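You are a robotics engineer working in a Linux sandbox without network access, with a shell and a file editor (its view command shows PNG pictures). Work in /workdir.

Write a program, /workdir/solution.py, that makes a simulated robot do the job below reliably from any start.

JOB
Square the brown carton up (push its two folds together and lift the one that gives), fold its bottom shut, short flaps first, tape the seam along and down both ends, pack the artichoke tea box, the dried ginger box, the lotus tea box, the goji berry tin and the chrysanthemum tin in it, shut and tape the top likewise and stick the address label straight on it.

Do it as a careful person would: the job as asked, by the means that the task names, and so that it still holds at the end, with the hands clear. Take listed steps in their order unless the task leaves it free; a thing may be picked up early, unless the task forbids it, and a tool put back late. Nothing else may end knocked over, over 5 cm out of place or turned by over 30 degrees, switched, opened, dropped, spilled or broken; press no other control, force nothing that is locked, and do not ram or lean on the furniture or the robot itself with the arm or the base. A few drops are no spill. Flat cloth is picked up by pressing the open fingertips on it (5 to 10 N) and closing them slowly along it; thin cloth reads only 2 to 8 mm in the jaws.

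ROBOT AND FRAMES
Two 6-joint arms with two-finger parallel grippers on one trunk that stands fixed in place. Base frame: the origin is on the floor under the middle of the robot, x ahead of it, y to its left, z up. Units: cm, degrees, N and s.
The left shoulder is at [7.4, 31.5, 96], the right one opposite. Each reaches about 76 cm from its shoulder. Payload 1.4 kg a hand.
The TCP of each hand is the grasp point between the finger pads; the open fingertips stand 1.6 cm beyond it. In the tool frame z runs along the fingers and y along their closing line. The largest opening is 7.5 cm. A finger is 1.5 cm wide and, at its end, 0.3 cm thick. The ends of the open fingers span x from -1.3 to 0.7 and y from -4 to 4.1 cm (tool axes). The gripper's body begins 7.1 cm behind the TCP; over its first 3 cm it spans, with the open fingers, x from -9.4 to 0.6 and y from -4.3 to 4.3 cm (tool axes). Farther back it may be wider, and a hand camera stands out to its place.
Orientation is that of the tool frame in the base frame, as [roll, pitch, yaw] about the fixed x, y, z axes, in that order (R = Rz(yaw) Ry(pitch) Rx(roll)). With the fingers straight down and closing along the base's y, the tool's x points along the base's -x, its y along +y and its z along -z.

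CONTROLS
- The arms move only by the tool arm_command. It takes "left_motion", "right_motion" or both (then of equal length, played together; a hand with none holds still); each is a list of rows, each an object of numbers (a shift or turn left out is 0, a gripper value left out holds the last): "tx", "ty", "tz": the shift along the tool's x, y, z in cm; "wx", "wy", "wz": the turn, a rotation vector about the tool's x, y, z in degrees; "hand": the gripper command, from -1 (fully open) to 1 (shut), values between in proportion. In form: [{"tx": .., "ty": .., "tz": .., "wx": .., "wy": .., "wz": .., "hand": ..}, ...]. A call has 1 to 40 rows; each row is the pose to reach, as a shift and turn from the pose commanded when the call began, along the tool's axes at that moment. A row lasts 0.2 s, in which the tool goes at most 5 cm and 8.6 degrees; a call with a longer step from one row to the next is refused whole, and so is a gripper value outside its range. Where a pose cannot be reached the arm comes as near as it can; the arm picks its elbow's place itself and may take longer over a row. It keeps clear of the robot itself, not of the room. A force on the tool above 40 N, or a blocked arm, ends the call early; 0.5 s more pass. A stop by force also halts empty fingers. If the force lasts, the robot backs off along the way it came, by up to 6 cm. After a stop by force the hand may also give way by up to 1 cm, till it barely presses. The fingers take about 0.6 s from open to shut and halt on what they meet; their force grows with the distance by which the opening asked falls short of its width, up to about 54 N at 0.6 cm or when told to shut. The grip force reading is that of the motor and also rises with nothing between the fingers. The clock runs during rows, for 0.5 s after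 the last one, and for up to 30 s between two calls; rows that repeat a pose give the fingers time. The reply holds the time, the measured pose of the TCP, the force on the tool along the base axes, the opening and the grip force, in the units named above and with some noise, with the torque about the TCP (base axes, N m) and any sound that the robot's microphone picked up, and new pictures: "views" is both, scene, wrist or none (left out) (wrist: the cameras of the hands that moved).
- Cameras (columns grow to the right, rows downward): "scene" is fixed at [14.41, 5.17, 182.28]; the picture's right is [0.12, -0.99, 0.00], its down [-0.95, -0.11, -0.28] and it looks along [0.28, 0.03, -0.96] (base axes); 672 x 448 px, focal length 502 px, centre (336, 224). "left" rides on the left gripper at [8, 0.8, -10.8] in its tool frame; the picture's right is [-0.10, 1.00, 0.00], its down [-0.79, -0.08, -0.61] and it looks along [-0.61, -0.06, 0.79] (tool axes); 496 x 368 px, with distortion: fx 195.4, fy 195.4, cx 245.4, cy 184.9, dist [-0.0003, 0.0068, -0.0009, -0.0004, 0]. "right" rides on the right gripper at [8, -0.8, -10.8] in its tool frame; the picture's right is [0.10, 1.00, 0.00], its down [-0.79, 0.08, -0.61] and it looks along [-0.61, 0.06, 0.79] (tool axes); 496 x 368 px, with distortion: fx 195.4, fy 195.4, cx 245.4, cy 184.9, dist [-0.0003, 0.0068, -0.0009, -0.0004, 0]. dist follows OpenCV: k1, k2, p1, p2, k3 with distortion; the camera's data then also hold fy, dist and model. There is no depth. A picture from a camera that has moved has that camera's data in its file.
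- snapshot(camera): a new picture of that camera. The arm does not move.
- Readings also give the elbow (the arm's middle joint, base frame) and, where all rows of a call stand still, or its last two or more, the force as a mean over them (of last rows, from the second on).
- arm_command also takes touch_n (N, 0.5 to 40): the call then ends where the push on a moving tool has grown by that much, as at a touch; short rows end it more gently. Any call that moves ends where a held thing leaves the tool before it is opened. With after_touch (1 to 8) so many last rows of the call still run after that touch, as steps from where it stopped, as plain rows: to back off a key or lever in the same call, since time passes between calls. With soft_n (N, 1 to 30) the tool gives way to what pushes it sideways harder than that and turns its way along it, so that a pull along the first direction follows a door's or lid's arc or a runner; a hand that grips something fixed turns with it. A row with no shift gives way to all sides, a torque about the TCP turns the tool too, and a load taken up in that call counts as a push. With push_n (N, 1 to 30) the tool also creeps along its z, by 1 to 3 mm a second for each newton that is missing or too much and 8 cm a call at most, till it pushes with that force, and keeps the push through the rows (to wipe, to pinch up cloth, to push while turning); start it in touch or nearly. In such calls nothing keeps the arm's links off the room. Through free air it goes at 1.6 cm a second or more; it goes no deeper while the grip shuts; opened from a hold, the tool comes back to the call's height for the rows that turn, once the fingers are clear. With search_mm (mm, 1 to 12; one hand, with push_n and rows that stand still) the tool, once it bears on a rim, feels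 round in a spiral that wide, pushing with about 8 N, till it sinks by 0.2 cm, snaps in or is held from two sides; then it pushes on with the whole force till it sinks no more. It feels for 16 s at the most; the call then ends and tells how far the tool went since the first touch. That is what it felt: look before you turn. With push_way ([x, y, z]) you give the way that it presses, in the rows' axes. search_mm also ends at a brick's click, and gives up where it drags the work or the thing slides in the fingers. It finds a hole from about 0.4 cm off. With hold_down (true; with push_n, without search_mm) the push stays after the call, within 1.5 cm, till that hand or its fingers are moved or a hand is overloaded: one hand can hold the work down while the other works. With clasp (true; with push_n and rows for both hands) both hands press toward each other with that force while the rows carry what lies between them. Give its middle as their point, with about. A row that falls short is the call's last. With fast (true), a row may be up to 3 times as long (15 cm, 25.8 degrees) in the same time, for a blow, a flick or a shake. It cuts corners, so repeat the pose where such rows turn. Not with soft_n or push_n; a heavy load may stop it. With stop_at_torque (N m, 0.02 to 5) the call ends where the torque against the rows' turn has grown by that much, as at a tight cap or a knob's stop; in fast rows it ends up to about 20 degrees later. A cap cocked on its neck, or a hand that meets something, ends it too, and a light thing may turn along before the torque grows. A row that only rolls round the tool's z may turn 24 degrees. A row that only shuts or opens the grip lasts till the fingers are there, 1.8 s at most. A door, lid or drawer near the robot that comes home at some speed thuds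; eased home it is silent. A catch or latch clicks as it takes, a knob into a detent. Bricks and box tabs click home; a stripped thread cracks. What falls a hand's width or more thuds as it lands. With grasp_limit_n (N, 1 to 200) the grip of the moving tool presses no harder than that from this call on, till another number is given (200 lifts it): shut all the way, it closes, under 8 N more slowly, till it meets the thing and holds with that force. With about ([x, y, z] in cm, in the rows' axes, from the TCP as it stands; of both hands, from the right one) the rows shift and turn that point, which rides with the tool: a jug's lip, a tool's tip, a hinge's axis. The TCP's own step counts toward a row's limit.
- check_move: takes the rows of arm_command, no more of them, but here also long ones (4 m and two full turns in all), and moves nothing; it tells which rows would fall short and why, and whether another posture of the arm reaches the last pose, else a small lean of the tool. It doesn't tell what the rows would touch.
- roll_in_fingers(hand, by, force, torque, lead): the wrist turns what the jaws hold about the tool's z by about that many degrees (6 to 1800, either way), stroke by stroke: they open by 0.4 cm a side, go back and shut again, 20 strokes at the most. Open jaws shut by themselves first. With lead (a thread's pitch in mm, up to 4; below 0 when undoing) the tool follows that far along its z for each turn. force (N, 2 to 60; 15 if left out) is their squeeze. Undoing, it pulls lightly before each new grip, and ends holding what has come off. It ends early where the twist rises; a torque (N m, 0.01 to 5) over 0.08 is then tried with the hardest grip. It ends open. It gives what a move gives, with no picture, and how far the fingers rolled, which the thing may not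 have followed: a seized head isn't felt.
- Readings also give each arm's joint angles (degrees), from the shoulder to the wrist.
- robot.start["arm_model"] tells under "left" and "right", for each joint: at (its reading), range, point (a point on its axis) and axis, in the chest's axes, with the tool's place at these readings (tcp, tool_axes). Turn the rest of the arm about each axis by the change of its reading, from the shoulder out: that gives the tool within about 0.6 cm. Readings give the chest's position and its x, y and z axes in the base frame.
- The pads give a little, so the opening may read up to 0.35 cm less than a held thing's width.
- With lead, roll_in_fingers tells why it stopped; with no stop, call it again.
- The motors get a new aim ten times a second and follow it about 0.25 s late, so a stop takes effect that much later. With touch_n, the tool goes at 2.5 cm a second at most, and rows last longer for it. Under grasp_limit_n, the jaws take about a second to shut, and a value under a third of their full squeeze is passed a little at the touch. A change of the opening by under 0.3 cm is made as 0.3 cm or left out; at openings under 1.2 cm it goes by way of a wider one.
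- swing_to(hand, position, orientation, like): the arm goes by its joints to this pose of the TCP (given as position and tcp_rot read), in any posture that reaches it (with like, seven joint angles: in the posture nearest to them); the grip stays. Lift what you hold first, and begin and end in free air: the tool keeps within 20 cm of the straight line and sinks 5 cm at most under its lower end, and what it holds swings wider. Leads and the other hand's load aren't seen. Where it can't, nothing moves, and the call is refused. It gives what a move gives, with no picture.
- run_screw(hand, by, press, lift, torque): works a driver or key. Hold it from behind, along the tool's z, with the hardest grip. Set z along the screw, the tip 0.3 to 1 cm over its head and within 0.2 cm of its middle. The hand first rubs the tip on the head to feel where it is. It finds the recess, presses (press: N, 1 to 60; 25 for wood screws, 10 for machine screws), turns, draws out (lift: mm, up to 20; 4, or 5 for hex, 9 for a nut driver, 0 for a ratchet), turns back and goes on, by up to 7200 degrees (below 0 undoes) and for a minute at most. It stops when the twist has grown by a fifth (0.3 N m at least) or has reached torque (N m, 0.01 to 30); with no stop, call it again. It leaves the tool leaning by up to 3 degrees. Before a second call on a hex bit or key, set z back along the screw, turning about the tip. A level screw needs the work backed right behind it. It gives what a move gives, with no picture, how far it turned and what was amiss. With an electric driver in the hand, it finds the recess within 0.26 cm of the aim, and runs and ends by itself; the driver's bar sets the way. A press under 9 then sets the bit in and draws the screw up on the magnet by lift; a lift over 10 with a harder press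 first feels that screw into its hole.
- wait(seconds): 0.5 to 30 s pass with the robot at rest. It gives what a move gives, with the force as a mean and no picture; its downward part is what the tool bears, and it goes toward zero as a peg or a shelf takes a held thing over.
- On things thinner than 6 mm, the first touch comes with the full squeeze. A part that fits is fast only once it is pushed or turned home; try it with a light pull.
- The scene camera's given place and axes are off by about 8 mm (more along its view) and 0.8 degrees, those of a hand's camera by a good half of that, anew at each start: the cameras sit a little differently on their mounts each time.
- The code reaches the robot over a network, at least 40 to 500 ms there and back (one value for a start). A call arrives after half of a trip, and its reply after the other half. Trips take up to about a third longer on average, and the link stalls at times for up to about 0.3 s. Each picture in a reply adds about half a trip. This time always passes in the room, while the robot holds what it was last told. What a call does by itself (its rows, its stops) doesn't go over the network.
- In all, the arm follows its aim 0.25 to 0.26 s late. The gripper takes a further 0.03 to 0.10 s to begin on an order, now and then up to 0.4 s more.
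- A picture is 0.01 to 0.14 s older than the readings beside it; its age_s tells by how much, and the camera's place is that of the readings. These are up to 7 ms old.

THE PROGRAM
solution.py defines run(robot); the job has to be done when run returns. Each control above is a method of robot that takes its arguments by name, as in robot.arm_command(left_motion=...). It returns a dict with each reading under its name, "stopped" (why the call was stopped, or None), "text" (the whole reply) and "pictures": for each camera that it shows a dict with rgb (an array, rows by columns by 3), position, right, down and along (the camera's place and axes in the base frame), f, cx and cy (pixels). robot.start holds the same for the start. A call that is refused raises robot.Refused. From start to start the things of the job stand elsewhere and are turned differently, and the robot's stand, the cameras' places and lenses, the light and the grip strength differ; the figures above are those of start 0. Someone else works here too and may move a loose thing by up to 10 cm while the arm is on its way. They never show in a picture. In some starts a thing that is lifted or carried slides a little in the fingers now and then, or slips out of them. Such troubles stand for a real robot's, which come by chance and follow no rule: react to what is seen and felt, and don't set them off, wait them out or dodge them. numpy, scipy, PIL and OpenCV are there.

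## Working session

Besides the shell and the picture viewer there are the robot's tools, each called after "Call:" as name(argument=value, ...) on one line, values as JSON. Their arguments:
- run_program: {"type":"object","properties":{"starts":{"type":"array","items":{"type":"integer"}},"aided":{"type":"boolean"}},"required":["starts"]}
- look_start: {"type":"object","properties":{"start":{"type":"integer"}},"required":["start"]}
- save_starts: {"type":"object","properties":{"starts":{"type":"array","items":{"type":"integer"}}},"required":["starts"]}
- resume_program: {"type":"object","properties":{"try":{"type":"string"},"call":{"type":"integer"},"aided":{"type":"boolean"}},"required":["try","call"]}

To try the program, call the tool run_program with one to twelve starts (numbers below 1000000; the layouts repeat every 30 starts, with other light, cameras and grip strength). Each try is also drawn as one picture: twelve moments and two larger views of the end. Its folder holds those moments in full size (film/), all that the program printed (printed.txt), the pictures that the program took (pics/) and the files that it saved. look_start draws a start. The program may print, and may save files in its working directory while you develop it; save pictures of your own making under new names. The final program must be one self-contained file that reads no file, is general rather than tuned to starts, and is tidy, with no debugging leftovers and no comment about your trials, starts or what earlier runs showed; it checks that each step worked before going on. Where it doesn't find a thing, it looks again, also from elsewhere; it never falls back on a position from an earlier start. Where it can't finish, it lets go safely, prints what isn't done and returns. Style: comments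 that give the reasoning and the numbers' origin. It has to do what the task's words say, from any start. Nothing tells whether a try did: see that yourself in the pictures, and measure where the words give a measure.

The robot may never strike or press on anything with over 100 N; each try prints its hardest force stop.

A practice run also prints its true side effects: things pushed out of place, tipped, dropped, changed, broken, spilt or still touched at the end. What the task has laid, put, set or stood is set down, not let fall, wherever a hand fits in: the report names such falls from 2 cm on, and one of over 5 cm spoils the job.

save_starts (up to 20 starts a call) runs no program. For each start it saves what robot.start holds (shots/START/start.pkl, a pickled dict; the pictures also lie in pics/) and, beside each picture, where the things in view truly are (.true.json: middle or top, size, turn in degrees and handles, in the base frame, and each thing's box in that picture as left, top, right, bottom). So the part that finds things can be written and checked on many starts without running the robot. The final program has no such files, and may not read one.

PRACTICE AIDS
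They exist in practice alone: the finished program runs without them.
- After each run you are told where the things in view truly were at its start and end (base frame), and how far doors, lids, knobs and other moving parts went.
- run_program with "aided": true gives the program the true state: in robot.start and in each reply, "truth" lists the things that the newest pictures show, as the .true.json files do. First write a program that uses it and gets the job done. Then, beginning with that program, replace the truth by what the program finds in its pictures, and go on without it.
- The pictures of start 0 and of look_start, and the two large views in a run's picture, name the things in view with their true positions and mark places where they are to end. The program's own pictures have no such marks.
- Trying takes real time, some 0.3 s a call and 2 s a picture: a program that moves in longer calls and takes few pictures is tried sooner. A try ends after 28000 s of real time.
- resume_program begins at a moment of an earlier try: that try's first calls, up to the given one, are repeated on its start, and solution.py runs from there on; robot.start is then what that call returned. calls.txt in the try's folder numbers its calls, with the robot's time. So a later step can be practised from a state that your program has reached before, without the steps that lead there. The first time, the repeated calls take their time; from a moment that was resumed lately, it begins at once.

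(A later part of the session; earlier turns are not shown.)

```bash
        with_gun = self.ease_at(places, [(s, b, [rim @ p for p in poses]) for s, b, poses in hands[2:3]], carton.points())
        self.world.gun = gun
        corners = [(x, y, 0) for x in (-8.5, 8.5) for y in (-12, 12)]
        return np.minimum(with_gun, self.ease_at(places, [(s, b, [rim @ p for p in poses]) for s, b, poses in hands[:2] + hands[3:]],
                                                 carton.points(), corners))

    def gun_balls(self):
        return np.c_[self.gun_grip.inv() @ GUN_BALLS[:, :3], GUN_BALLS[:, 3]]

    def stand_bottom_up(self):
        self.stand_up(False)

    def stand_upright(self):
        self.stand_up(True)

    def stand_up(self, upright):
        """Lift the lying carton by its upper flap till it hangs, and set it down on its far end."""
        arms = self.arms
        place, _ = self.best_place(lambda places: self.ease_to_work(places, upright), spot(42, 0, -45), (3, 3, 4))
        beyond = HIGH / 2 + (CARD / 2 if upright else FLAP)
        reach = beyond + HIGH / 2
        arms.travel(opening=dict(right=5), left=REST['left'], right=self.carton.place @ Pose(beyond * X) @ lifting(0, 0, 10.5, 30, reach) + 2 * Z)
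        self.eyes.carton()
        start, end = self.carton.place @ Pose(beyond * X), place @ Pose(-(WIDE / 2 + CARD) * X)
        arms.move(right=start @ lifting(0, 0, 4.3, 30, reach), speed=8)
        arms.move(right=start @ lifting(0, 15, 4.3, 30, reach), opening=dict(right=2), speed=8)
        arms.move(right=start @ lifting(0, 30, reach=reach), opening=dict(right=0), rest=3)
        show(self, 'pinch')  #D
        if not 0.1 < arms.width('right') < 0.8:
            raise Trouble('the flap is not between the fingers')
        over = math.degrees(math.atan2(reach, WIDE + 1.5 * CARD))  # at this tilt the hand is right over the edge
        arms.move(right=[start.toward(end @ Pose(-2 * X), share) @ lifting(over * share, 30 + 57 * share, reach=reach) for share in (0.33, 0.66, 1)]
                  + [end @ lifting(over + 9, 87, reach=reach) + 3 * Z], speed=10, rest=3)
        show(self, 'hang')  #D
        arms.move(right=[(end @ lifting(tilt, 87, reach=reach)).pushing(-1.5 * Z) for tilt in np.linspace(over + 15, 90, 4)], speed=8)
        show(self, 'down')  #D
        arms.move(right=end @ lifting(90, 87, reach=reach), opening=dict(right=2.5), rest=3)
        arms.move(right=end @ lifting(90, 87, 11, reach=reach), speed=10)
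        self.carton.place, self.carton.lying = place, False
        self.eyes.carton()

    def ease_to_lay(self, start, ends):
        edge, reach = Pose((HIGH + CARD) / 2 * X), HIGH + CARD / 2
        ways = [laying_down(start, end) for end in ends]
        hands = [(s, hand_balls(6.5), [[point @ clasping(s) for point in way] + [way[-1] @ clasping(s, off=2)] for way in ways]) for s in SIDES]
        lying = self.carton.copy(place=Pose())
        lying.turn_over()
        lift = [('right', hand_balls(5), [edge @ lifting(0, 0, along, 30, reach) for along in (4.3, 10.5)])]
        feet = [(-HIGH / 2 - FLAP, y, 0) for y in (-8, 8)]
        return np.minimum(self.ease(hands), self.ease_at(ends, lift, lying.points(), feet))

    def lay_down(self):
        """Clasp the ends, lift, tip it away and let it down. The hands cannot turn all the way
        with it, so for the last third it stands on its edge and turns between them."""
        arms, start = self.arms, self.carton.place
        end, _ = self.best_place(lambda ends: self.ease_to_lay(start, ends), spot(start.p[0] + 7, start.p[1] - 6, -15), (3, 3, 6))
        arms.travel(opening=dict(left=6.5, right=6.5), **{s: laying_down(start, end)[0] @ clasping(s, off=3) for s in SIDES})
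        self.eyes.carton()
        way = laying_down(self.carton.place, end)
        arms.move(**{s: [way[0] @ clasping(s, off=0.5), way[0] @ clasping(s, 2), way[0] @ clasping(s, 9)] for s in SIDES}, speed=4, rest=2)
        show(self, 'clasp')  #D
        for k in range(1, len(way)):  #D
            arms.move(**{s: way[k] @ clasping(s, 9) for s in SIDES}, speed=7, spin=25); show(self, 'lay%d' % k)  #D
        if 0:  #D
            arms.move(**{s: [point @ clasping(s, 9) for point in way[1:]] for s in SIDES}, speed=7, spin=25)
        arms.move(**{s: [way[-1] @ clasping(s), way[-1] @ clasping(s, off=2.5)] for s in SIDES}, speed=5)
        self.carton.turn_over()
        self.carton.place = end
        self.eyes.carton()

    # ------------------------------------------------------------ folding

    def fold_shut(self):
        self.fold_short_flaps()
        self.fold_long_flaps()

    def fold_short_flaps(self):
        """Both at once, so that the pushes cancel, and well past flat: they spring back by two fifths."""
        arms = self.arms
        arms.travel(opening=dict(left=0, right=0), **{s: self.carton.rim @ folding_short(s, 0, off=3) for s in SIDES})
        self.eyes.carton()
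        rim = self.carton.rim
        arms.move(**{s: [rim @ folding_short(s, 0, off=off) for off in (1.2, -0.2)] for s in SIDES}, speed=5)
        force = dict.fromkeys(SIDES, 4.0)
        for angles in ((12, 35), (60, 85), (105, 126), (126,)):
            arms.move(**{s: [rim @ folding_short(s, angle, force[s]) for angle in angles] for s in SIDES}, speed=7)
            for s in SIDES:  # about 1 N more for each cm that a hand lags
                lag = (arms.tip(s) - arms.goal[s] @ TIP) @ rim.R @ flap_normal(s, angles[-1])
                force[s] = float(np.clip(force[s] + lag, 2, 10))
            show(self, 'short%d' % angles[-1], f1(force.values()))  #D
        arms.move(**{s: [rim @ folding_short(s, 100, force[s] / 2), rim @ folding_short(s, 70), rim @ folding_short(s, 60, off=2),
                         rim @ folding_short(s, 60, off=2) + 6 * Z] for s in SIDES}, speed=10)
        self.carton.set_flaps(75, 'left', 'right')
        self.eyes.carton()

    def fold_long_flaps(self):
        """A long flap jams on short flaps that stand up, so the left hand holds those down until the near
        flap covers them. Ends with the right hand holding both long flaps shut."""
        arms, rim = self.arms, self.carton.rim
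        arms.travel(opening=dict(left=7.5, right=4), left=rim @ holding_short(10), right=rim @ rolling_near(0, 5))
        self.eyes.carton()
        rim = self.carton.rim
        arms.move(left=[rim @ holding_short(4), rim @ holding_short(0, 2.5)], right=[rim @ rolling_near(0, 4), rim @ rolling_near(0)], speed=7)
        show(self, 'holder')  #D
        if not 0.1 < arms.grip('right', 0) < 0.8:
            raise Trouble('the near flap is not between the fingers')
        show(self, 'pinched')  #D
        arms.move(right=[rim @ rolling_near(angle, force=-3 * Z) for angle in (10, 20, 30, 40)], speed=6, spin=20)
        show(self, 'roll40'); self.eyes.film()  #D
        arms.move(left=[rim @ holding_short(2), rim @ holding_short(12)], speed=12)
        arms.move(left=[rim @ hooking_far(0, off=1.5) + 5 * Z, rim @ hooking_far(0, off=1.5), rim @ hooking_far(0)],
                  right=rim @ rolling_near(50, force=-3 * Z), speed=10)
        show(self, 'hook'); self.eyes.film()  #D
        force = 5.5
        for angles in ((12, 25), (38, 55), (72, 90)):
            # The right hand takes the sideways part of the pull.
            arms.move(left=[rim @ hooking_far(angle, force) for angle in angles],
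                      right=[rim @ rolling_near(50, force=0.6 * force * cos(max(angle, 38)) * X - 2 * Z) for angle in angles], speed=6)
            lag = (arms.tip('left') - arms.goal['left'] @ TIP) @ rim.R @ flap_normal('far', angles[-1])
            force = float(np.clip(force + 1 + lag, 4, 12))
            show(self, 'far%d' % angles[-1], '%.1f' % force)  #D
        arms.move(left=rim @ hooking_far(90, max(force, 9)), right=[rim @ rolling_near(angle, force=-2 * Z) for angle in (60, 68, 76)], speed=6, spin=20)
        show(self, 'roll76'); self.eyes.film()  #D
        arms.move(right=[rim @ rolling_near(angle) for angle in (64, 52, 42)], speed=8, spin=30)
        arms.grip('right', 2)
        arms.move(right=[rim @ rolling_near(42, 4.5), rim @ holding_long(40, up=4)], opening=dict(right=BOTH), speed=10)
        show(self, 'above'); self.eyes.film()  #D
        arms.move(right=[rim @ holding_long(angle, force) for angle, force in ((40, 0), (55, 3), (70, 6), (85, 8), (90, 9))], speed=6)
        show(self, 'near90')  #D
        arms.move(left=[rim @ hooking_far(90), rim @ hooking_far(90, off=8)], right=rim @ holding_long(90, 13), speed=8)
        self.carton.set_flaps(90, *OUT)
        self.eyes.carton()

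    # ------------------------------------------------------------ taping

    def take_gun(self):
        arms, world = self.arms, self.world
        arms.travel(opening=dict(left=5), left=world.gun @ GUN_GRIP + 9 * Z)
        self.eyes.gun()
        gun = world.gun
        self.gun_home = self.gun_home or gun
        arms.move(left=[gun @ GUN_GRIP + 4 * Z, gun @ GUN_GRIP], speed=8)
        if not 1.8 < arms.grip('left', 0, grasp_limit_n=200) < 2.8:
            raise Trouble('the tape gun is not between the fingers')
        world.gun, self.gun_grip = None, GUN_GRIP
        arms.load['left'], arms.held['left'] = (GUN_WEIGHT * Z, GUN_GRIP.inv() @ GUN_BALANCE), self.gun_balls()
        arms.move(left=gun @ GUN_GRIP + 9 * Z, speed=10)

    def put_gun_back(self):
        arms, home = self.arms, self.gun_home @ self.gun_grip
        arms.travel(left=home + 8 * Z)
        arms.move(left=[home + 2.5 * Z, home], speed=7)
        arms.load['left'], arms.held['left'] = None, np.zeros((0, 4))
        arms.move(left=home, speed=4)
        arms.grip('left', 5)
        self.world.gun = self.gun_home
        arms.move(left=home + 9 * Z, speed=12)

    def tape(self):
        """A short piece holds the flaps, so that the right hand can get out of the way of the whole strip."""
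        arms, rim = self.arms, self.carton.rim
        self.take_gun()
        roller, sag = self.gun_grip.inv().p, 0.8  # the gun hangs lower than the joints tell

        def gun(y, z, lean, onward=0, down=0):
            return rim @ (gun_over(y, z + sag, lean) @ self.gun_grip).pushing((0, onward, -down), roller)

        def roller_at():
            return rim.inv() @ (arms.pose('left') @ roller)

        arms.travel(left=gun(0.5, TOP + 4, 12))
        self.eyes.carton()
        rim = self.carton.rim
        arms.move(left=[gun(0.5, TOP + 1.5, 12), gun(0.5, TOP - 0.3, 12), gun(0.5, TOP, 12, 0, 5)], speed=4, rest=2)
        show(self, 'tack', f1(roller_at()))  #D
        sag = float(np.clip(roller_at()[2] - TOP, -0.5, 2))
        arms.move(left=[gun(7.5, TOP, 15, 1, 5), gun(8, TOP + 1, 15)], speed=4)
        arms.move(left=gun(8, TOP + 13, 20), speed=8)  # the tape tears on the blade once 12 cm hang free
        arms.move(right=[rim @ holding_long(90), rim @ holding_long(90, up=5)], speed=5)
        show(self, 'tacked'); self.eyes.film()  #D
        arms.move(right=[rim @ bracing(4), rim @ bracing(1)], opening=dict(right=0))
        arms.move(right=[rim @ bracing(-0.3), rim @ bracing(0, 11)], speed=5)
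        y, z, lean, _, _ = TAPE_RIGHT[0]
        arms.travel(left=gun(y - 2.5, z, lean))
        show(self, 'before', f1(roller_at())); self.eyes.film()  #D
        arms.move(left=[gun(y, z, lean), gun(*TAPE_RIGHT[0])], speed=3, rest=2)
        show(self, 'wall', f1(roller_at()))  #D
        shift = float(np.clip(roller_at()[1] - y, -1, 1))
        for part in (TAPE_RIGHT[1:], TAPE_TOP[:2], TAPE_TOP[2:], TAPE_LEFT[:2], TAPE_LEFT[2:]):
            arms.move(left=[gun(y + shift, z, lean, onward, down) for y, z, lean, onward, down in part], speed=4, spin=25)
            show(self, 'tape', f1(roller_at())); self.eyes.film()  #D
        y, z, lean, _, _ = TAPE_LEFT[-1]
        arms.move(left=[gun(y + shift + 2.5, z, lean), gun(y + 3, z + 6, 40), gun(y + 2, z + 14, 25)], speed=8)
        show(self, 'torn', f1(roller_at()))  #D
        arms.move(right=[rim @ bracing(), rim @ bracing(6)], speed=8)
        self.put_gun_back()
        self.eyes.carton()

    # ------------------------------------------------------------ packing

    def pack(self):
        slots = {kind: list(places) for kind, places in SLOTS.items()}
        self.arms.travel(right=REST['right'])
        while self.world.goods:
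            shoulder = self.arms.chain['left'].points[0]
            name = min(self.world.goods, key=lambda name: norm(self.world.goods[name].p - shoulder))
            self.put_in(name, slots['box' if GOODS[name] is BOX else 'tin'].pop(0))

    def grasp_for(self, name, pitch):
        """Across a box or a tin, from the easiest side. Out of reach, the hand leans toward it."""
        pose, size = self.world.goods[name], GOODS[name]
        ways = [(yaw, lean) for yaw in ((0, 180) if size is BOX else range(0, 360, 15)) for lean in range(-30, 31, 5)]
        grasps = [Pose(GRIP_UP * Z, turn(yaw * Z) @ turn(lean * X) @ tool(0, pitch)) for yaw, lean in ways]
        poses = [pose @ grasp + up * Z for grasp in grasps for up in (0, 7)]
        eases = self.arms.ease('left', poses, self.world.room(without=[pose]), hand_balls(size[1] + 1.6)).reshape(-1, 2).min(1)
        pick = int(np.argmax(np.minimum(eases, 1) - 0.02 * np.abs(ways)[:, 1]))
        note('grasp', name, ways[pick], 'ease %.1f' % eases[pick])  #D
        return grasps[pick]

    def put_in(self, name, slot):
        arms, world, width = self.arms, self.world, GOODS[name][1]
        grasp = self.grasp_for(name, slot[2])
        arms.travel(opening=dict(left=7.2), left=world.goods[name] @ grasp + 7 * Z)
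        self.eyes.good(name)
        grasp = world.goods[name] @ grasp
        arms.move(left=[grasp + 3.5 * Z, grasp], speed=7, rest=1)
        if abs(arms.grip('left', 0, grasp_limit_n=12) - width) > 0.7:
            raise Trouble('the %s is not between the fingers' % name)
        show(self, 'grip', name)  #D
        del world.goods[name]
        middle = vec(0, 0, 0) - tool(0, slot[2]).T @ (GRIP_UP * Z)
        along = tool(0, slot[2]).T @ X * (GOODS[name][0] - width) / 2
        arms.held['left'] = beads(middle - along, middle + along, 2.9, 2)
        arms.move(left=grasp + 7 * Z, speed=10)
        arms.travel(left=self.carton.rim @ packing(slot, OVER_FLAPS))
        self.eyes.carton()
        rim = self.carton.rim
        arms.move(left=[rim @ packing(slot, OVER_FLAPS - 1), rim @ packing(slot, 5)], speed=10)
        show(self, 'in', name); self.eyes.film()  #D
        arms.move(left=rim @ packing(slot, -0.4), speed=5, rest=1)
        show(self, 'set', name)  #D
        arms.grip('left', width + 0.7, grasp_limit_n=200)
        arms.held['left'] = np.zeros((0, 4))
        arms.move(left=[rim @ packing(slot, 4), rim @ packing(slot, OVER_FLAPS)], speed=12)
        show(self, 'out', name); self.eyes.film()  #D
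E
cat > src/e_truth.py <<'E'


# ---------------- development layer: logs, truth-based eyes, resume ----------------
import json, time, os, pickle, base64, zlib, builtins
np.set_printoptions(suppress=True, linewidth=200)
_LOG = open('log.txt', 'w'); _DAT = open('dat.jsonl', 'w')
DEV = dict(n=0, T={}, new={}, pic=0)
def note(*a):
    _LOG.write(' '.join(map(str, a)) + '\n'); _LOG.flush()
def f1(v): return '(' + ' '.join('%.1f' % x for x in v) + ')'
def take(r):
    DEV['new'] = {t['name'].replace('brown carton ', ''): t for t in r.get('truth', [])}; DEV['T'].update(DEV['new'])
def dump(**kw):
    _DAT.write(json.dumps(kw, default=lambda a: a.tolist()) + '\n'); _DAT.flush()
def trace(arms, control, r):
    DEV['n'] += 1; take(r)
    extra = [l[:260] for l in r['text'].split('\n') if l and not l.startswith(('left_', 'right_', 'chest', 'clock', 'left joints', 'right joints', 'stopped')) and 'stops so far' not in l]
    if control != 'snapshot' and (extra or r['stopped']): note('   >>', DEV['n'], (r['stopped'] or '')[:200], *extra)
    dump(n=DEV['n'], control=control, r={k: v for k, v in r.items() if k not in ('pictures', 'text', 'arm_model')})
def flaps():
    return ' '.join('%s=%.0f' % (''.join(w[0] for w in n.split()), t['now']) for n, t in DEV['T'].items() if 'now' in t and (n == 'back wall' and abs(t['now'] - 90) > 2 or 'flap' in n and abs(t['now']) > 3 and abs(t['now'] - 90) > 1.5))
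def show(job, tag, *more):
    a, o = job.arms, '%d %s' % (DEV['n'], tag)
    for h in SIDES:
        e = a.tip(h) - a.goal[h] @ TIP
        if a.goal[h].gap(REST[h])[0] > 1: o += ' |%s%s' % (h[0], f1(job.carton.place.R.T @ e)) + (' w%.2f' % a.width(h) if .1 < a.width(h) < 7.3 else '')
    c = DEV['T'].get('brown carton')
    if c: o += ' C%s y%.0f t%.0f' % (f1(c['centre']), wrap(c['yaw'] + 90, 180), c['tilt'])
    for m in more:
        if m in DEV['T']: t = DEV['T'][m]; o += ' %s y%.0f t%.0f' % (f1(job.carton.place.inv() @ vec(*t['centre'])), wrap(t['yaw'] - yaw_of(job.carton.place) - 90, 180), t['tilt'])
    note(o, flaps(), *more)
def fake(robot): return hasattr(type(robot), 'FAKE')


class TrueEyes:
    def __init__(s, robot, arms, world):
        s.robot, s.arms, s.world = robot, arms, world; take(robot.start)
    def snap(s, *cams, tag=''):
        seen = {}
        for c in cams:
            r = s.robot.snapshot(camera=c); trace(s.arms, 'snapshot', r); seen.update(DEV['new'])
            w = s.world.carton
            dump(pic=c, n=DEV['n'], tag=tag, expect=w and dict(p=w.place.p, yaw=yaw_of(w.place), lying=w.lying, shear=w.shear, flaps=list(w.flaps.values())))
        return seen
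    def film(s): s.snap('scene', tag='film')
    def true_gun(s):
        t = DEV['T']['red tape gun']; return Pose(t['centre'], turn(t['yaw'] * Z)) @ Pose([14.1, -4.9, 0])
    def survey(s):
        s.snap('scene', 'left', 'right', tag='survey'); T, w = DEV['T'], s.world
        if not all(k in T for k in ('red tape gun', 'address label', 'brown carton', *GOODS)):
            s.arms.travel(left=Pose([32, 34, 100], tool(0, 10)), right=Pose([32, -24, 104], tool(0, 25))); s.snap('scene', 'left', 'right', tag='survey')
        w.gun = s.true_gun(); w.corner = spot(*(np.round((w.gun.p[:2] - [34.4, 14.9]) / 5) * 5 + [30, 48]), 0)
        for name in GOODS: s.set_good(name)
        s.set_label(); w.carton = Carton(spot(42, -6, 0)); s.set_carton()
    def set_good(s, name):
        t = DEV['T'][name]; s.world.goods[name] = Pose(t['centre'], turn(t['yaw'] * Z))
    def set_label(s):
        t = DEV['T']['address label']; s.world.label = Pose(t['centre'], turn(wrap(t['yaw'] + 90, 180) * Z))
    def good(s, name): s.snap('scene', 'left', tag=name); s.set_good(name)
    def label(s): s.snap('scene', 'right', tag='label'); s.set_label()
    def gun(s): s.snap('scene', 'left', tag='gun'); s.world.gun = s.true_gun()
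    def carton(s):
        seen = s.snap('scene', 'left', 'right', tag='carton')
        if fake(s.robot): return
        if 'brown carton' not in seen: note('   carton STALE'); return
        s.set_carton()
    def set_carton(s):
        T, c = DEV['T'], s.world.carton; t = T['brown carton']; old = c.place
        second = c.flaps['lower', 'near'] > 45
        yaw = yaw_of(c.place) + wrap(t['yaw'] + 90 - yaw_of(c.place), 180); R = turn(yaw * Z)
        for n in ('left wall', 'right wall', 'back wall'):
            if n in DEV['new'] or n in T and n == 'back wall': c.shear = 180 - T[n]['now'] if n == 'back wall' else T[n]['now']; break
        if second: c.shear = 90
        if abs(t['tilt'] - (0 if c.lying else 90)) > 15: raise Trouble('carton tilt %s' % t['tilt'])
        p = vec(*t['centre']) + R @ (-7.5 * cos(c.shear) * Y + (0 if c.lying else (-1 if second else 1) * (7.5 * sin(c.shear) + .175)) * X)
        c.place = spot(*p[:2], yaw)
        for wall, n in dict(left='left', right='right', near='back' if second else 'front', far='front' if second else 'back').items():
            k = '%s %s flap' % (n, 'top' if second else 'bottom')
            if k in T: c.flaps['upper', wall] = T[k]['now']
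        note('%d  see' % DEV['n'], f1([*c.place.p[:2], yaw]), 'moved', f1([*(old.inv() @ c.place.p)[:2], yaw - yaw_of(old)]), 'z%.1f t%.0f' % (t['centre'][2], t['tilt']), flaps())
E
cat > src/z_dev.py <<'E'


def pack_state(job):
    def P(p): return p and [p.p.tolist(), p.R.tolist()]
    a, w, c = job.arms, job.world, job.carton
    return dict(n=DEV['n'], T=DEV['T'], aim={s: P(a.aim[s]) for s in SIDES}, goal={s: P(a.goal[s]) for s in SIDES}, push={s: a.goal[s].push for s in SIDES},
                corner=P(w.corner), gun=P(w.gun), label=P(w.label), goods={k: P(v) for k, v in w.goods.items()}, home=P(job.gun_home),
                carton=c and [P(c.place), c.lying, c.shear, list(c.flaps.values())], eyes=getattr(job.eyes, 'state', lambda: None)(),
                model={k: DEV['start'][k] for k in ('arm_model', 'chest position')})
def unpack_state(job, d):
    def P(p): return p and Pose(p[0], np.array(p[1]))
    a, w = job.arms, job.world; DEV.update(n=d['n'], T=d['T'])
    for s in SIDES:
        a.aim[s], a.goal[s] = P(d['aim'][s]), P(d['goal'][s])
        if d['push'][s]: a.goal[s] = a.goal[s].pushing(*map(np.array, d['push'][s]))
    w.corner, w.gun, w.label, job.gun_home = P(d['corner']), P(d['gun']), P(d['label']), P(d['home']); w.goods = {k: P(v) for k, v in d['goods'].items()}
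    if d['carton']: w.carton = Carton(P(d['carton'][0]), *d['carton'][1:3]); w.carton.flaps = dict(zip(w.carton.flaps, d['carton'][3]))
    if d.get('eyes'): job.eyes.restore(d['eyes'])
class Resumed:
    def __init__(s, robot, model): s._r = robot; s.start = dict(robot.start, **model)
    def __getattr__(s, k): return getattr(s._r, k)
def run(robot):
    R = [r for r in globals().get('RESUME', []) if abs(r['clock'] - robot.start['clock']) < 8 and norm(vec(*r['right']) - robot.start['right_position']) < 1.5] if robot.start['clock'] > 1 else []
    R = R and min(R, key=lambda r: abs(r['clock'] - robot.start['clock']) + norm(vec(*r['right']) - robot.start['right_position']))
    if R: robot = Resumed(robot, R['state']['model'])
    DEV['start'] = robot.start; job = Job(robot)
    if R: unpack_state(job, R['state'])
    if fake(robot): robot.job = job
    t0 = time.process_time()
    try:
        for k, (name, step) in enumerate(job.steps()):
            if R and k < R['step']: continue
            if k >= globals().get('STOP', 99): break
            r = job.arms.reply
            dump(step=k, name=name, clock=r['clock'], right=r['right_position'], state=pack_state(job))
            note('== %d %s: call %d, clock %.0f, cpu %.1f' % (k, name, DEV['n'], r['clock'], time.process_time() - t0)); step()
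        note('== end: call %d, clock %.0f, cpu %.1f' % (DEV['n'], job.arms.reply['clock'], time.process_time() - t0))
    except Trouble as e:
        note('TROUBLE', e); job.eyes.film()
        if fake(robot): raise
    except Exception:
        import traceback; note(traceback.format_exc()[-1200:])
        if fake(robot): raise
E
cat > mk.sh <<'E'
#!/bin/bash
# mk.sh [extra files]: development build with truth-based eyes
cd /workdir; cat src/a_geom.py src/b_arm.py src/c_move.py src/d_things.py src/e_truth.py src/f_poses.py src/g_job.py > solution.py
echo "Eyes = TrueEyes" >> solution.py; cat "$@" src/z_dev.py >> solution.py
E
cat > tmp/res.py <<'E'
"""res.py RUN:STEP ... -> tmp/r.py with the states; prints the calls to resume from"""
import sys,json
R=[]
for a in sys.argv[1:]:
    run,step=a.split(':'); d=[d for d in map(json.loads,open('/workdir/runs/%s/dat.jsonl'%run)) if d.get('step')==int(step)][-1]
    R.append(d); print(run,d['name'],'call',d['state']['n'])
open('/workdir/tmp/r.py','w').write('\nRESUME = json.loads(%r)\n'%json.dumps(R))
E
cat > tmp/fake.py <<'E'
"""offline stand-in: python tmp/fake.py STARTS [-v]: kinematics + clearance only"""
import sys,pickle,json,os,glob,importlib.util,numpy as np,re
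d='/workdir/tmp/fk/%d'%os.getpid(); os.makedirs(d,exist_ok=True); os.chdir(d)
sp=importlib.util.spec_from_file_location('sol','/workdir/solution.py'); S=importlib.util.module_from_spec(sp); sp.loader.exec_module(S)
from scipy.spatial.transform import Rotation
S.STIFFNESS=S.STIFFNESS*1e4
class Refused(Exception): pass
def truth(n):
    L=lambda k:{t['name']:t for f in sorted(glob.glob('/workdir/shots/%d/pics/000_*.true.json'%k)) for t in json.load(open(f))['things']}
    T,N=L(n),L(29); sh=np.round((np.array(T['lotus tea box']['centre'])-N['lotus tea box']['centre'])/5)*5 if n not in(2,24) else np.array([-5*(n==2),0,0])
    for k in('red tape gun','brown carton',*S.GOODS):
        if k not in T: T[k]=dict(N[k],centre=(N[k]['centre']+sh).tolist())
    T['back wall']=dict(name='back wall',now=178)
    return [t for k,t in T.items() if not k.startswith('brown carton ')]
class Fake:
    Refused=Refused; FAKE=1
    def __init__(s,n):
        s.start=pickle.load(open('/workdir/shots/%d/start.pkl'%n,'rb')); s.start['truth']=truth(n)
        s.K={h:S.Chain(s.start,h) for h in S.SIDES}; s.T={h:s.K[h].pose(np.array(s.start[h+'_joint angles'])[S.JOINTS]) for h in S.SIDES}; s.w={h:7.5 for h in S.SIDES}; s.t=0
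        s.T={h:S.Pose(s.start[h+'_position'],Rotation.from_euler('xyz',s.start[h+'_tcp_rot'],degrees=True).as_matrix()) for h in S.SIDES}
    def reply(s,text='',stopped=None):
        r=dict(s.start,text=text,stopped=stopped,clock=s.t)
        for h in S.SIDES:
            T=s.T[h]; r[h+'_position']=T.p.tolist(); r[h+'_tcp_rot']=Rotation.from_matrix(T.R).as_euler('xyz',degrees=True).tolist(); r[h+'_joint angles']=np.insert(s.K[h].solve([T])[0],2,0).tolist(); r[h+'_width']=s.w[h]
        return r
    def snapshot(s,camera): s.t+=.2; return s.reply()
    def wait(s,seconds): s.t+=seconds; return s.reply()
    def swing_to(s,**k): return s.reply()
    def arm_command(s,left_motion=None,right_motion=None,**kw):
        M={h:m for h,m in(('left',left_motion),('right',right_motion)) if m}; n=len(next(iter(M.values()))); W={}; B={}; w=s.job.world
        f=sys._getframe(); names=[]
        while f: names.append((f.f_code.co_name,f.f_lineno,f.f_locals)); f=f.f_back
        top=[x for x in names if x[2].get('self') is s.job][0]; travel=any(x[0]=='travel' for x in names)
        for h in S.SIDES:
            P=[s.T[h]@S.Pose([r['tx'],r['ty'],r['tz']],S.turn([r['wx'],r['wy'],r['wz']])) for r in M[h]] if h in M else [s.T[h]]*n
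            for a,b in zip([s.T[h]]+P,P):
                dd,an=a.gap(b)
                if dd>5 or an>8.6: raise Refused('long row %s %.1f %.1f'%(h,dd,an))
            s.T[h]=P[-1]
            if h in M and 'hand' in M[h][-1]:
                s.w[h]=(1-M[h][-1]['hand'])*3.75
                if s.w[h]==0 and not travel: s.w[h]={'stand_up':.3,'fold_long_flaps':.3,'take_gun':2.2,'put_in':top[2].get('width'),'take_label':.02}.get(top[0],0)
            Q=s.K[h].solve(P); B[h]=s.K[h].body(Q,np.vstack([S.hand_balls(s.w[h]),s.job.arms.held[h]]))
            if h not in M: continue
            m=np.minimum(Q-s.K[h].low,s.K[h].high-Q).min(0); W['%s j%d'%(h[0],m.argmin()+1)]=(m.min(),4)
            near=[p for p in [w.gun,w.label,*w.goods.values()] if p and not travel and top[0] in('put_in','take_gun','put_gun_back','take_label') and S.norm(p.p-s.T[h].p)<(22 if p is w.gun and 'gun' in top[0] else 11 if p is w.label else 9 if p is top[2].get('self').world.goods.get(top[2].get('name')) else 0)]
            for b in w.room(without=near): W['%s %s'%(h[0],'x'.join('%.0f'%v for v in b.half*2))]=min(W.get('%s %s'%(h[0],'x'.join('%.0f'%v for v in b.half*2)),(99,0)),(b.gap(B[h][:,4:]).min(),.5))
            if w.corner:
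                W[h[0]+' table']=(w.table().gap(B[h][:,4:]).min(),1 if travel else -1.6)
                if travel: W[h[0]+' carton']=(min(b.gap(B[h][:,4:]).min() for b in w.carton.plates().values()),1)
        W['arms']=(S.gap_between(B['left'],B['right']).min(),3)
        s.t+=.2*n+.8; bad=' '.join('%s=%.1f'%(k,v) for k,(v,lim) in W.items() if v<lim)
        return s.reply('CLEAR %s:%d%s '%(top[0],top[1],'T'*travel)+bad if bad else '')
if __name__=='__main__':
    for n in eval('[%s]'%sys.argv[1]) if ':' not in sys.argv[1] else range(*map(int,sys.argv[1].split(':'))):
        f=Fake(n); S._LOG.seek(0); S._LOG.truncate(); S.DEV.update(n=0,T={})
        try: S.run(f)
        finally:
            L=open('log.txt').read().split('\n'); worst={}
            if '-v' in sys.argv: print('\n'.join(l for l in L if re.search('CLEAR|place|==|route|grasp|TROUBLE',l)))
            for a in L:
                m=re.search(r'CLEAR (\w+):\d+(T?) (.*)',a)
                for k,v in re.findall(r'([a-z]+ ?[\w]*)=(-?[\d.]+)',m[3]) if m else []: key=m[1][:11]+m[2]+':'+k.replace(' ','.'); worst[key]=min(worst.get(key,99),float(v))
            print(n,'t%.0f'%f.t,'E',*[l.split('ease ')[1] for l in L if l.startswith('place')],'G',*[l.split('ease ')[1] for l in L if l.startswith('grasp')],*['%s=%.1f'%k for k in worst.items()],flush=True)
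E
./mk.sh /dev/null && time python3 tmp/fake.py 29 -v
```

```text
== 0 finding the things: call 0, clock 0, cpu 0.0
== 1 squaring the carton: call 4, clock 2, cpu 0.0
place (42.5 -3.6 -10.5) ease 3.0
place (47.5 -7.7 -8.9) ease 2.5
== 2 standing it bottom up: call 36, clock 49, cpu 0.4
place (44.9 8.3 -41.6) ease 0.6
   >> 44  CLEAR stand_up:1018 r j3=-10.0
   >> 45  CLEAR stand_up:1021 r j3=-10.0
   >> 47  CLEAR stand_up:1024 r j3=-10.0
== 3 folding the bottom shut: call 50, clock 71, cpu 0.8
   >> 73  CLEAR fold_long_flaps:1097 l j3=-4.0
   >> 80  CLEAR fold_long_flaps:1110 arms=2.9
   >> 81  CLEAR fold_long_flaps:1111 arms=2.9
   >> 82  CLEAR fold_long_flaps:1112 arms=2.5
   >> 84  CLEAR fold_long_flaps:1114 arms=2.0
   >> 85  CLEAR fold_long_flaps:1116 arms=2.9
== 4 taping the bottom: call 88, clock 118, cpu 1.2
   >> 99  CLEAR tape:1160 arms=2.4
   >> 113  CLEAR tape:1176 arms=2.4
   >> 121  CLEAR tape:1181 r j3=-10.0
== 5 laying it on its side: call 129, clock 193, cpu 2.6
place (51.9 2.3 -15.0) ease 1.7
   >> 130  CLEAR lay_down:1043T r j3=-2.5
== 6 standing it upright: call 145, clock 212, cpu 3.4
place (43.4 7.2 -37.3) ease -0.9
== 7 packing: call 159, clock 232, cpu 4.0
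grasp lotus tea box (0, 0) ease 0.6
   >> 164  CLEAR put_in:1212 l 10x10x6=0.1 l 8x5x4=0.5
grasp chrysanthemum tin (0, 0) ease 1.6
   >> 177  CLEAR put_in:1209T l carton=0.9
   >> 183  CLEAR put_in:1221T l j4=-7.4
   >> 187  CLEAR put_in:1224 l j4=-4.9
   >> 191  CLEAR put_in:1230 l j4=-7.4
grasp dried ginger box (0, 5) ease 1.0
   >> 193  CLEAR put_in:1209T l j4=-4.3
grasp goji berry tin (180, -15) ease 2.1
   >> 209  CLEAR put_in:1209T l j4=3.7
   >> 215  CLEAR put_in:1221T l j4=0.2
   >> 216  CLEAR put_in:1221T l j4=-4.5
   >> 220  CLEAR put_in:1224 l j4=-1.9
   >> 224  CLEAR put_in:1230 l j4=-4.5
grasp artichoke tea box (180, -20) ease 1.5
   >> 226  CLEAR put_in:1209T l j4=-1.2
   >> 232  CLEAR put_in:1221T l j4=2.1
   >> 240  CLEAR put_in:1230 l j4=2.1
== 8 folding the top shut: call 241, clock 364, cpu 6.5
   >> 271  CLEAR fold_long_flaps:1110 arms=2.9
   >> 272  CLEAR fold_long_flaps:1111 arms=2.9
   >> 273  CLEAR fold_long_flaps:1112 arms=2.5
   >> 275  CLEAR fold_long_flaps:1114 arms=2.0
   >> 276  CLEAR fold_long_flaps:1116 arms=2.9
== 9 taping the top: call 279, clock 411, cpu 6.8
   >> 290  CLEAR tape:1160 arms=2.3
   >> 304  CLEAR tape:1176 arms=2.4
   >> 313  CLEAR put_gun_back:1137T l carton=0.7
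== end: call 320, clock 485, cpu 7.7
29 t486 E 3.0 2.5 0.6 1.7 -0.9 G 0.6 1.6 1.0 2.1 1.5 stand_up:r.j3=-10.0 fold_long_f:l.j3=-4.0 fold_long_f:arms=2.0 tape:arms=2.3 tape:r.j3=-10.0 lay_downT:r.j3=-2.5 put_in:l.10x10x6=0.1 put_in:l.8x5x4=0.5 put_inT:l.carton=0.9 put_inT:l.j4=-7.4 put_in:l.j4=-7.4 put_gun_bacT:l.carton=0.7
real	0m8.475s
user	0m8.073s
sys	0m0.425s
```

```bash
cd /workdir; ls; wc -l src/*.py; cat mk.sh
```

```text
__pycache__
exp
lg.sh
mk.sh
old
pics
runs
shots
solution.py
src
start0
tmp
  106 src/a_geom.py
  115 src/b_arm.py
  206 src/c_move.py
  148 src/d_things.py
   80 src/e_truth.py
  141 src/f_poses.py
  435 src/g_job.py
   43 src/z_dev.py
 1274 total
#!/bin/bash
# mk.sh [extra files]: development build with truth-based eyes
cd /workdir; cat src/a_geom.py src/b_arm.py src/c_move.py src/d_things.py src/e_truth.py src/f_poses.py src/g_job.py > solution.py
echo "Eyes = TrueEyes" >> solution.py; cat "$@" src/z_dev.py >> solution.py
```

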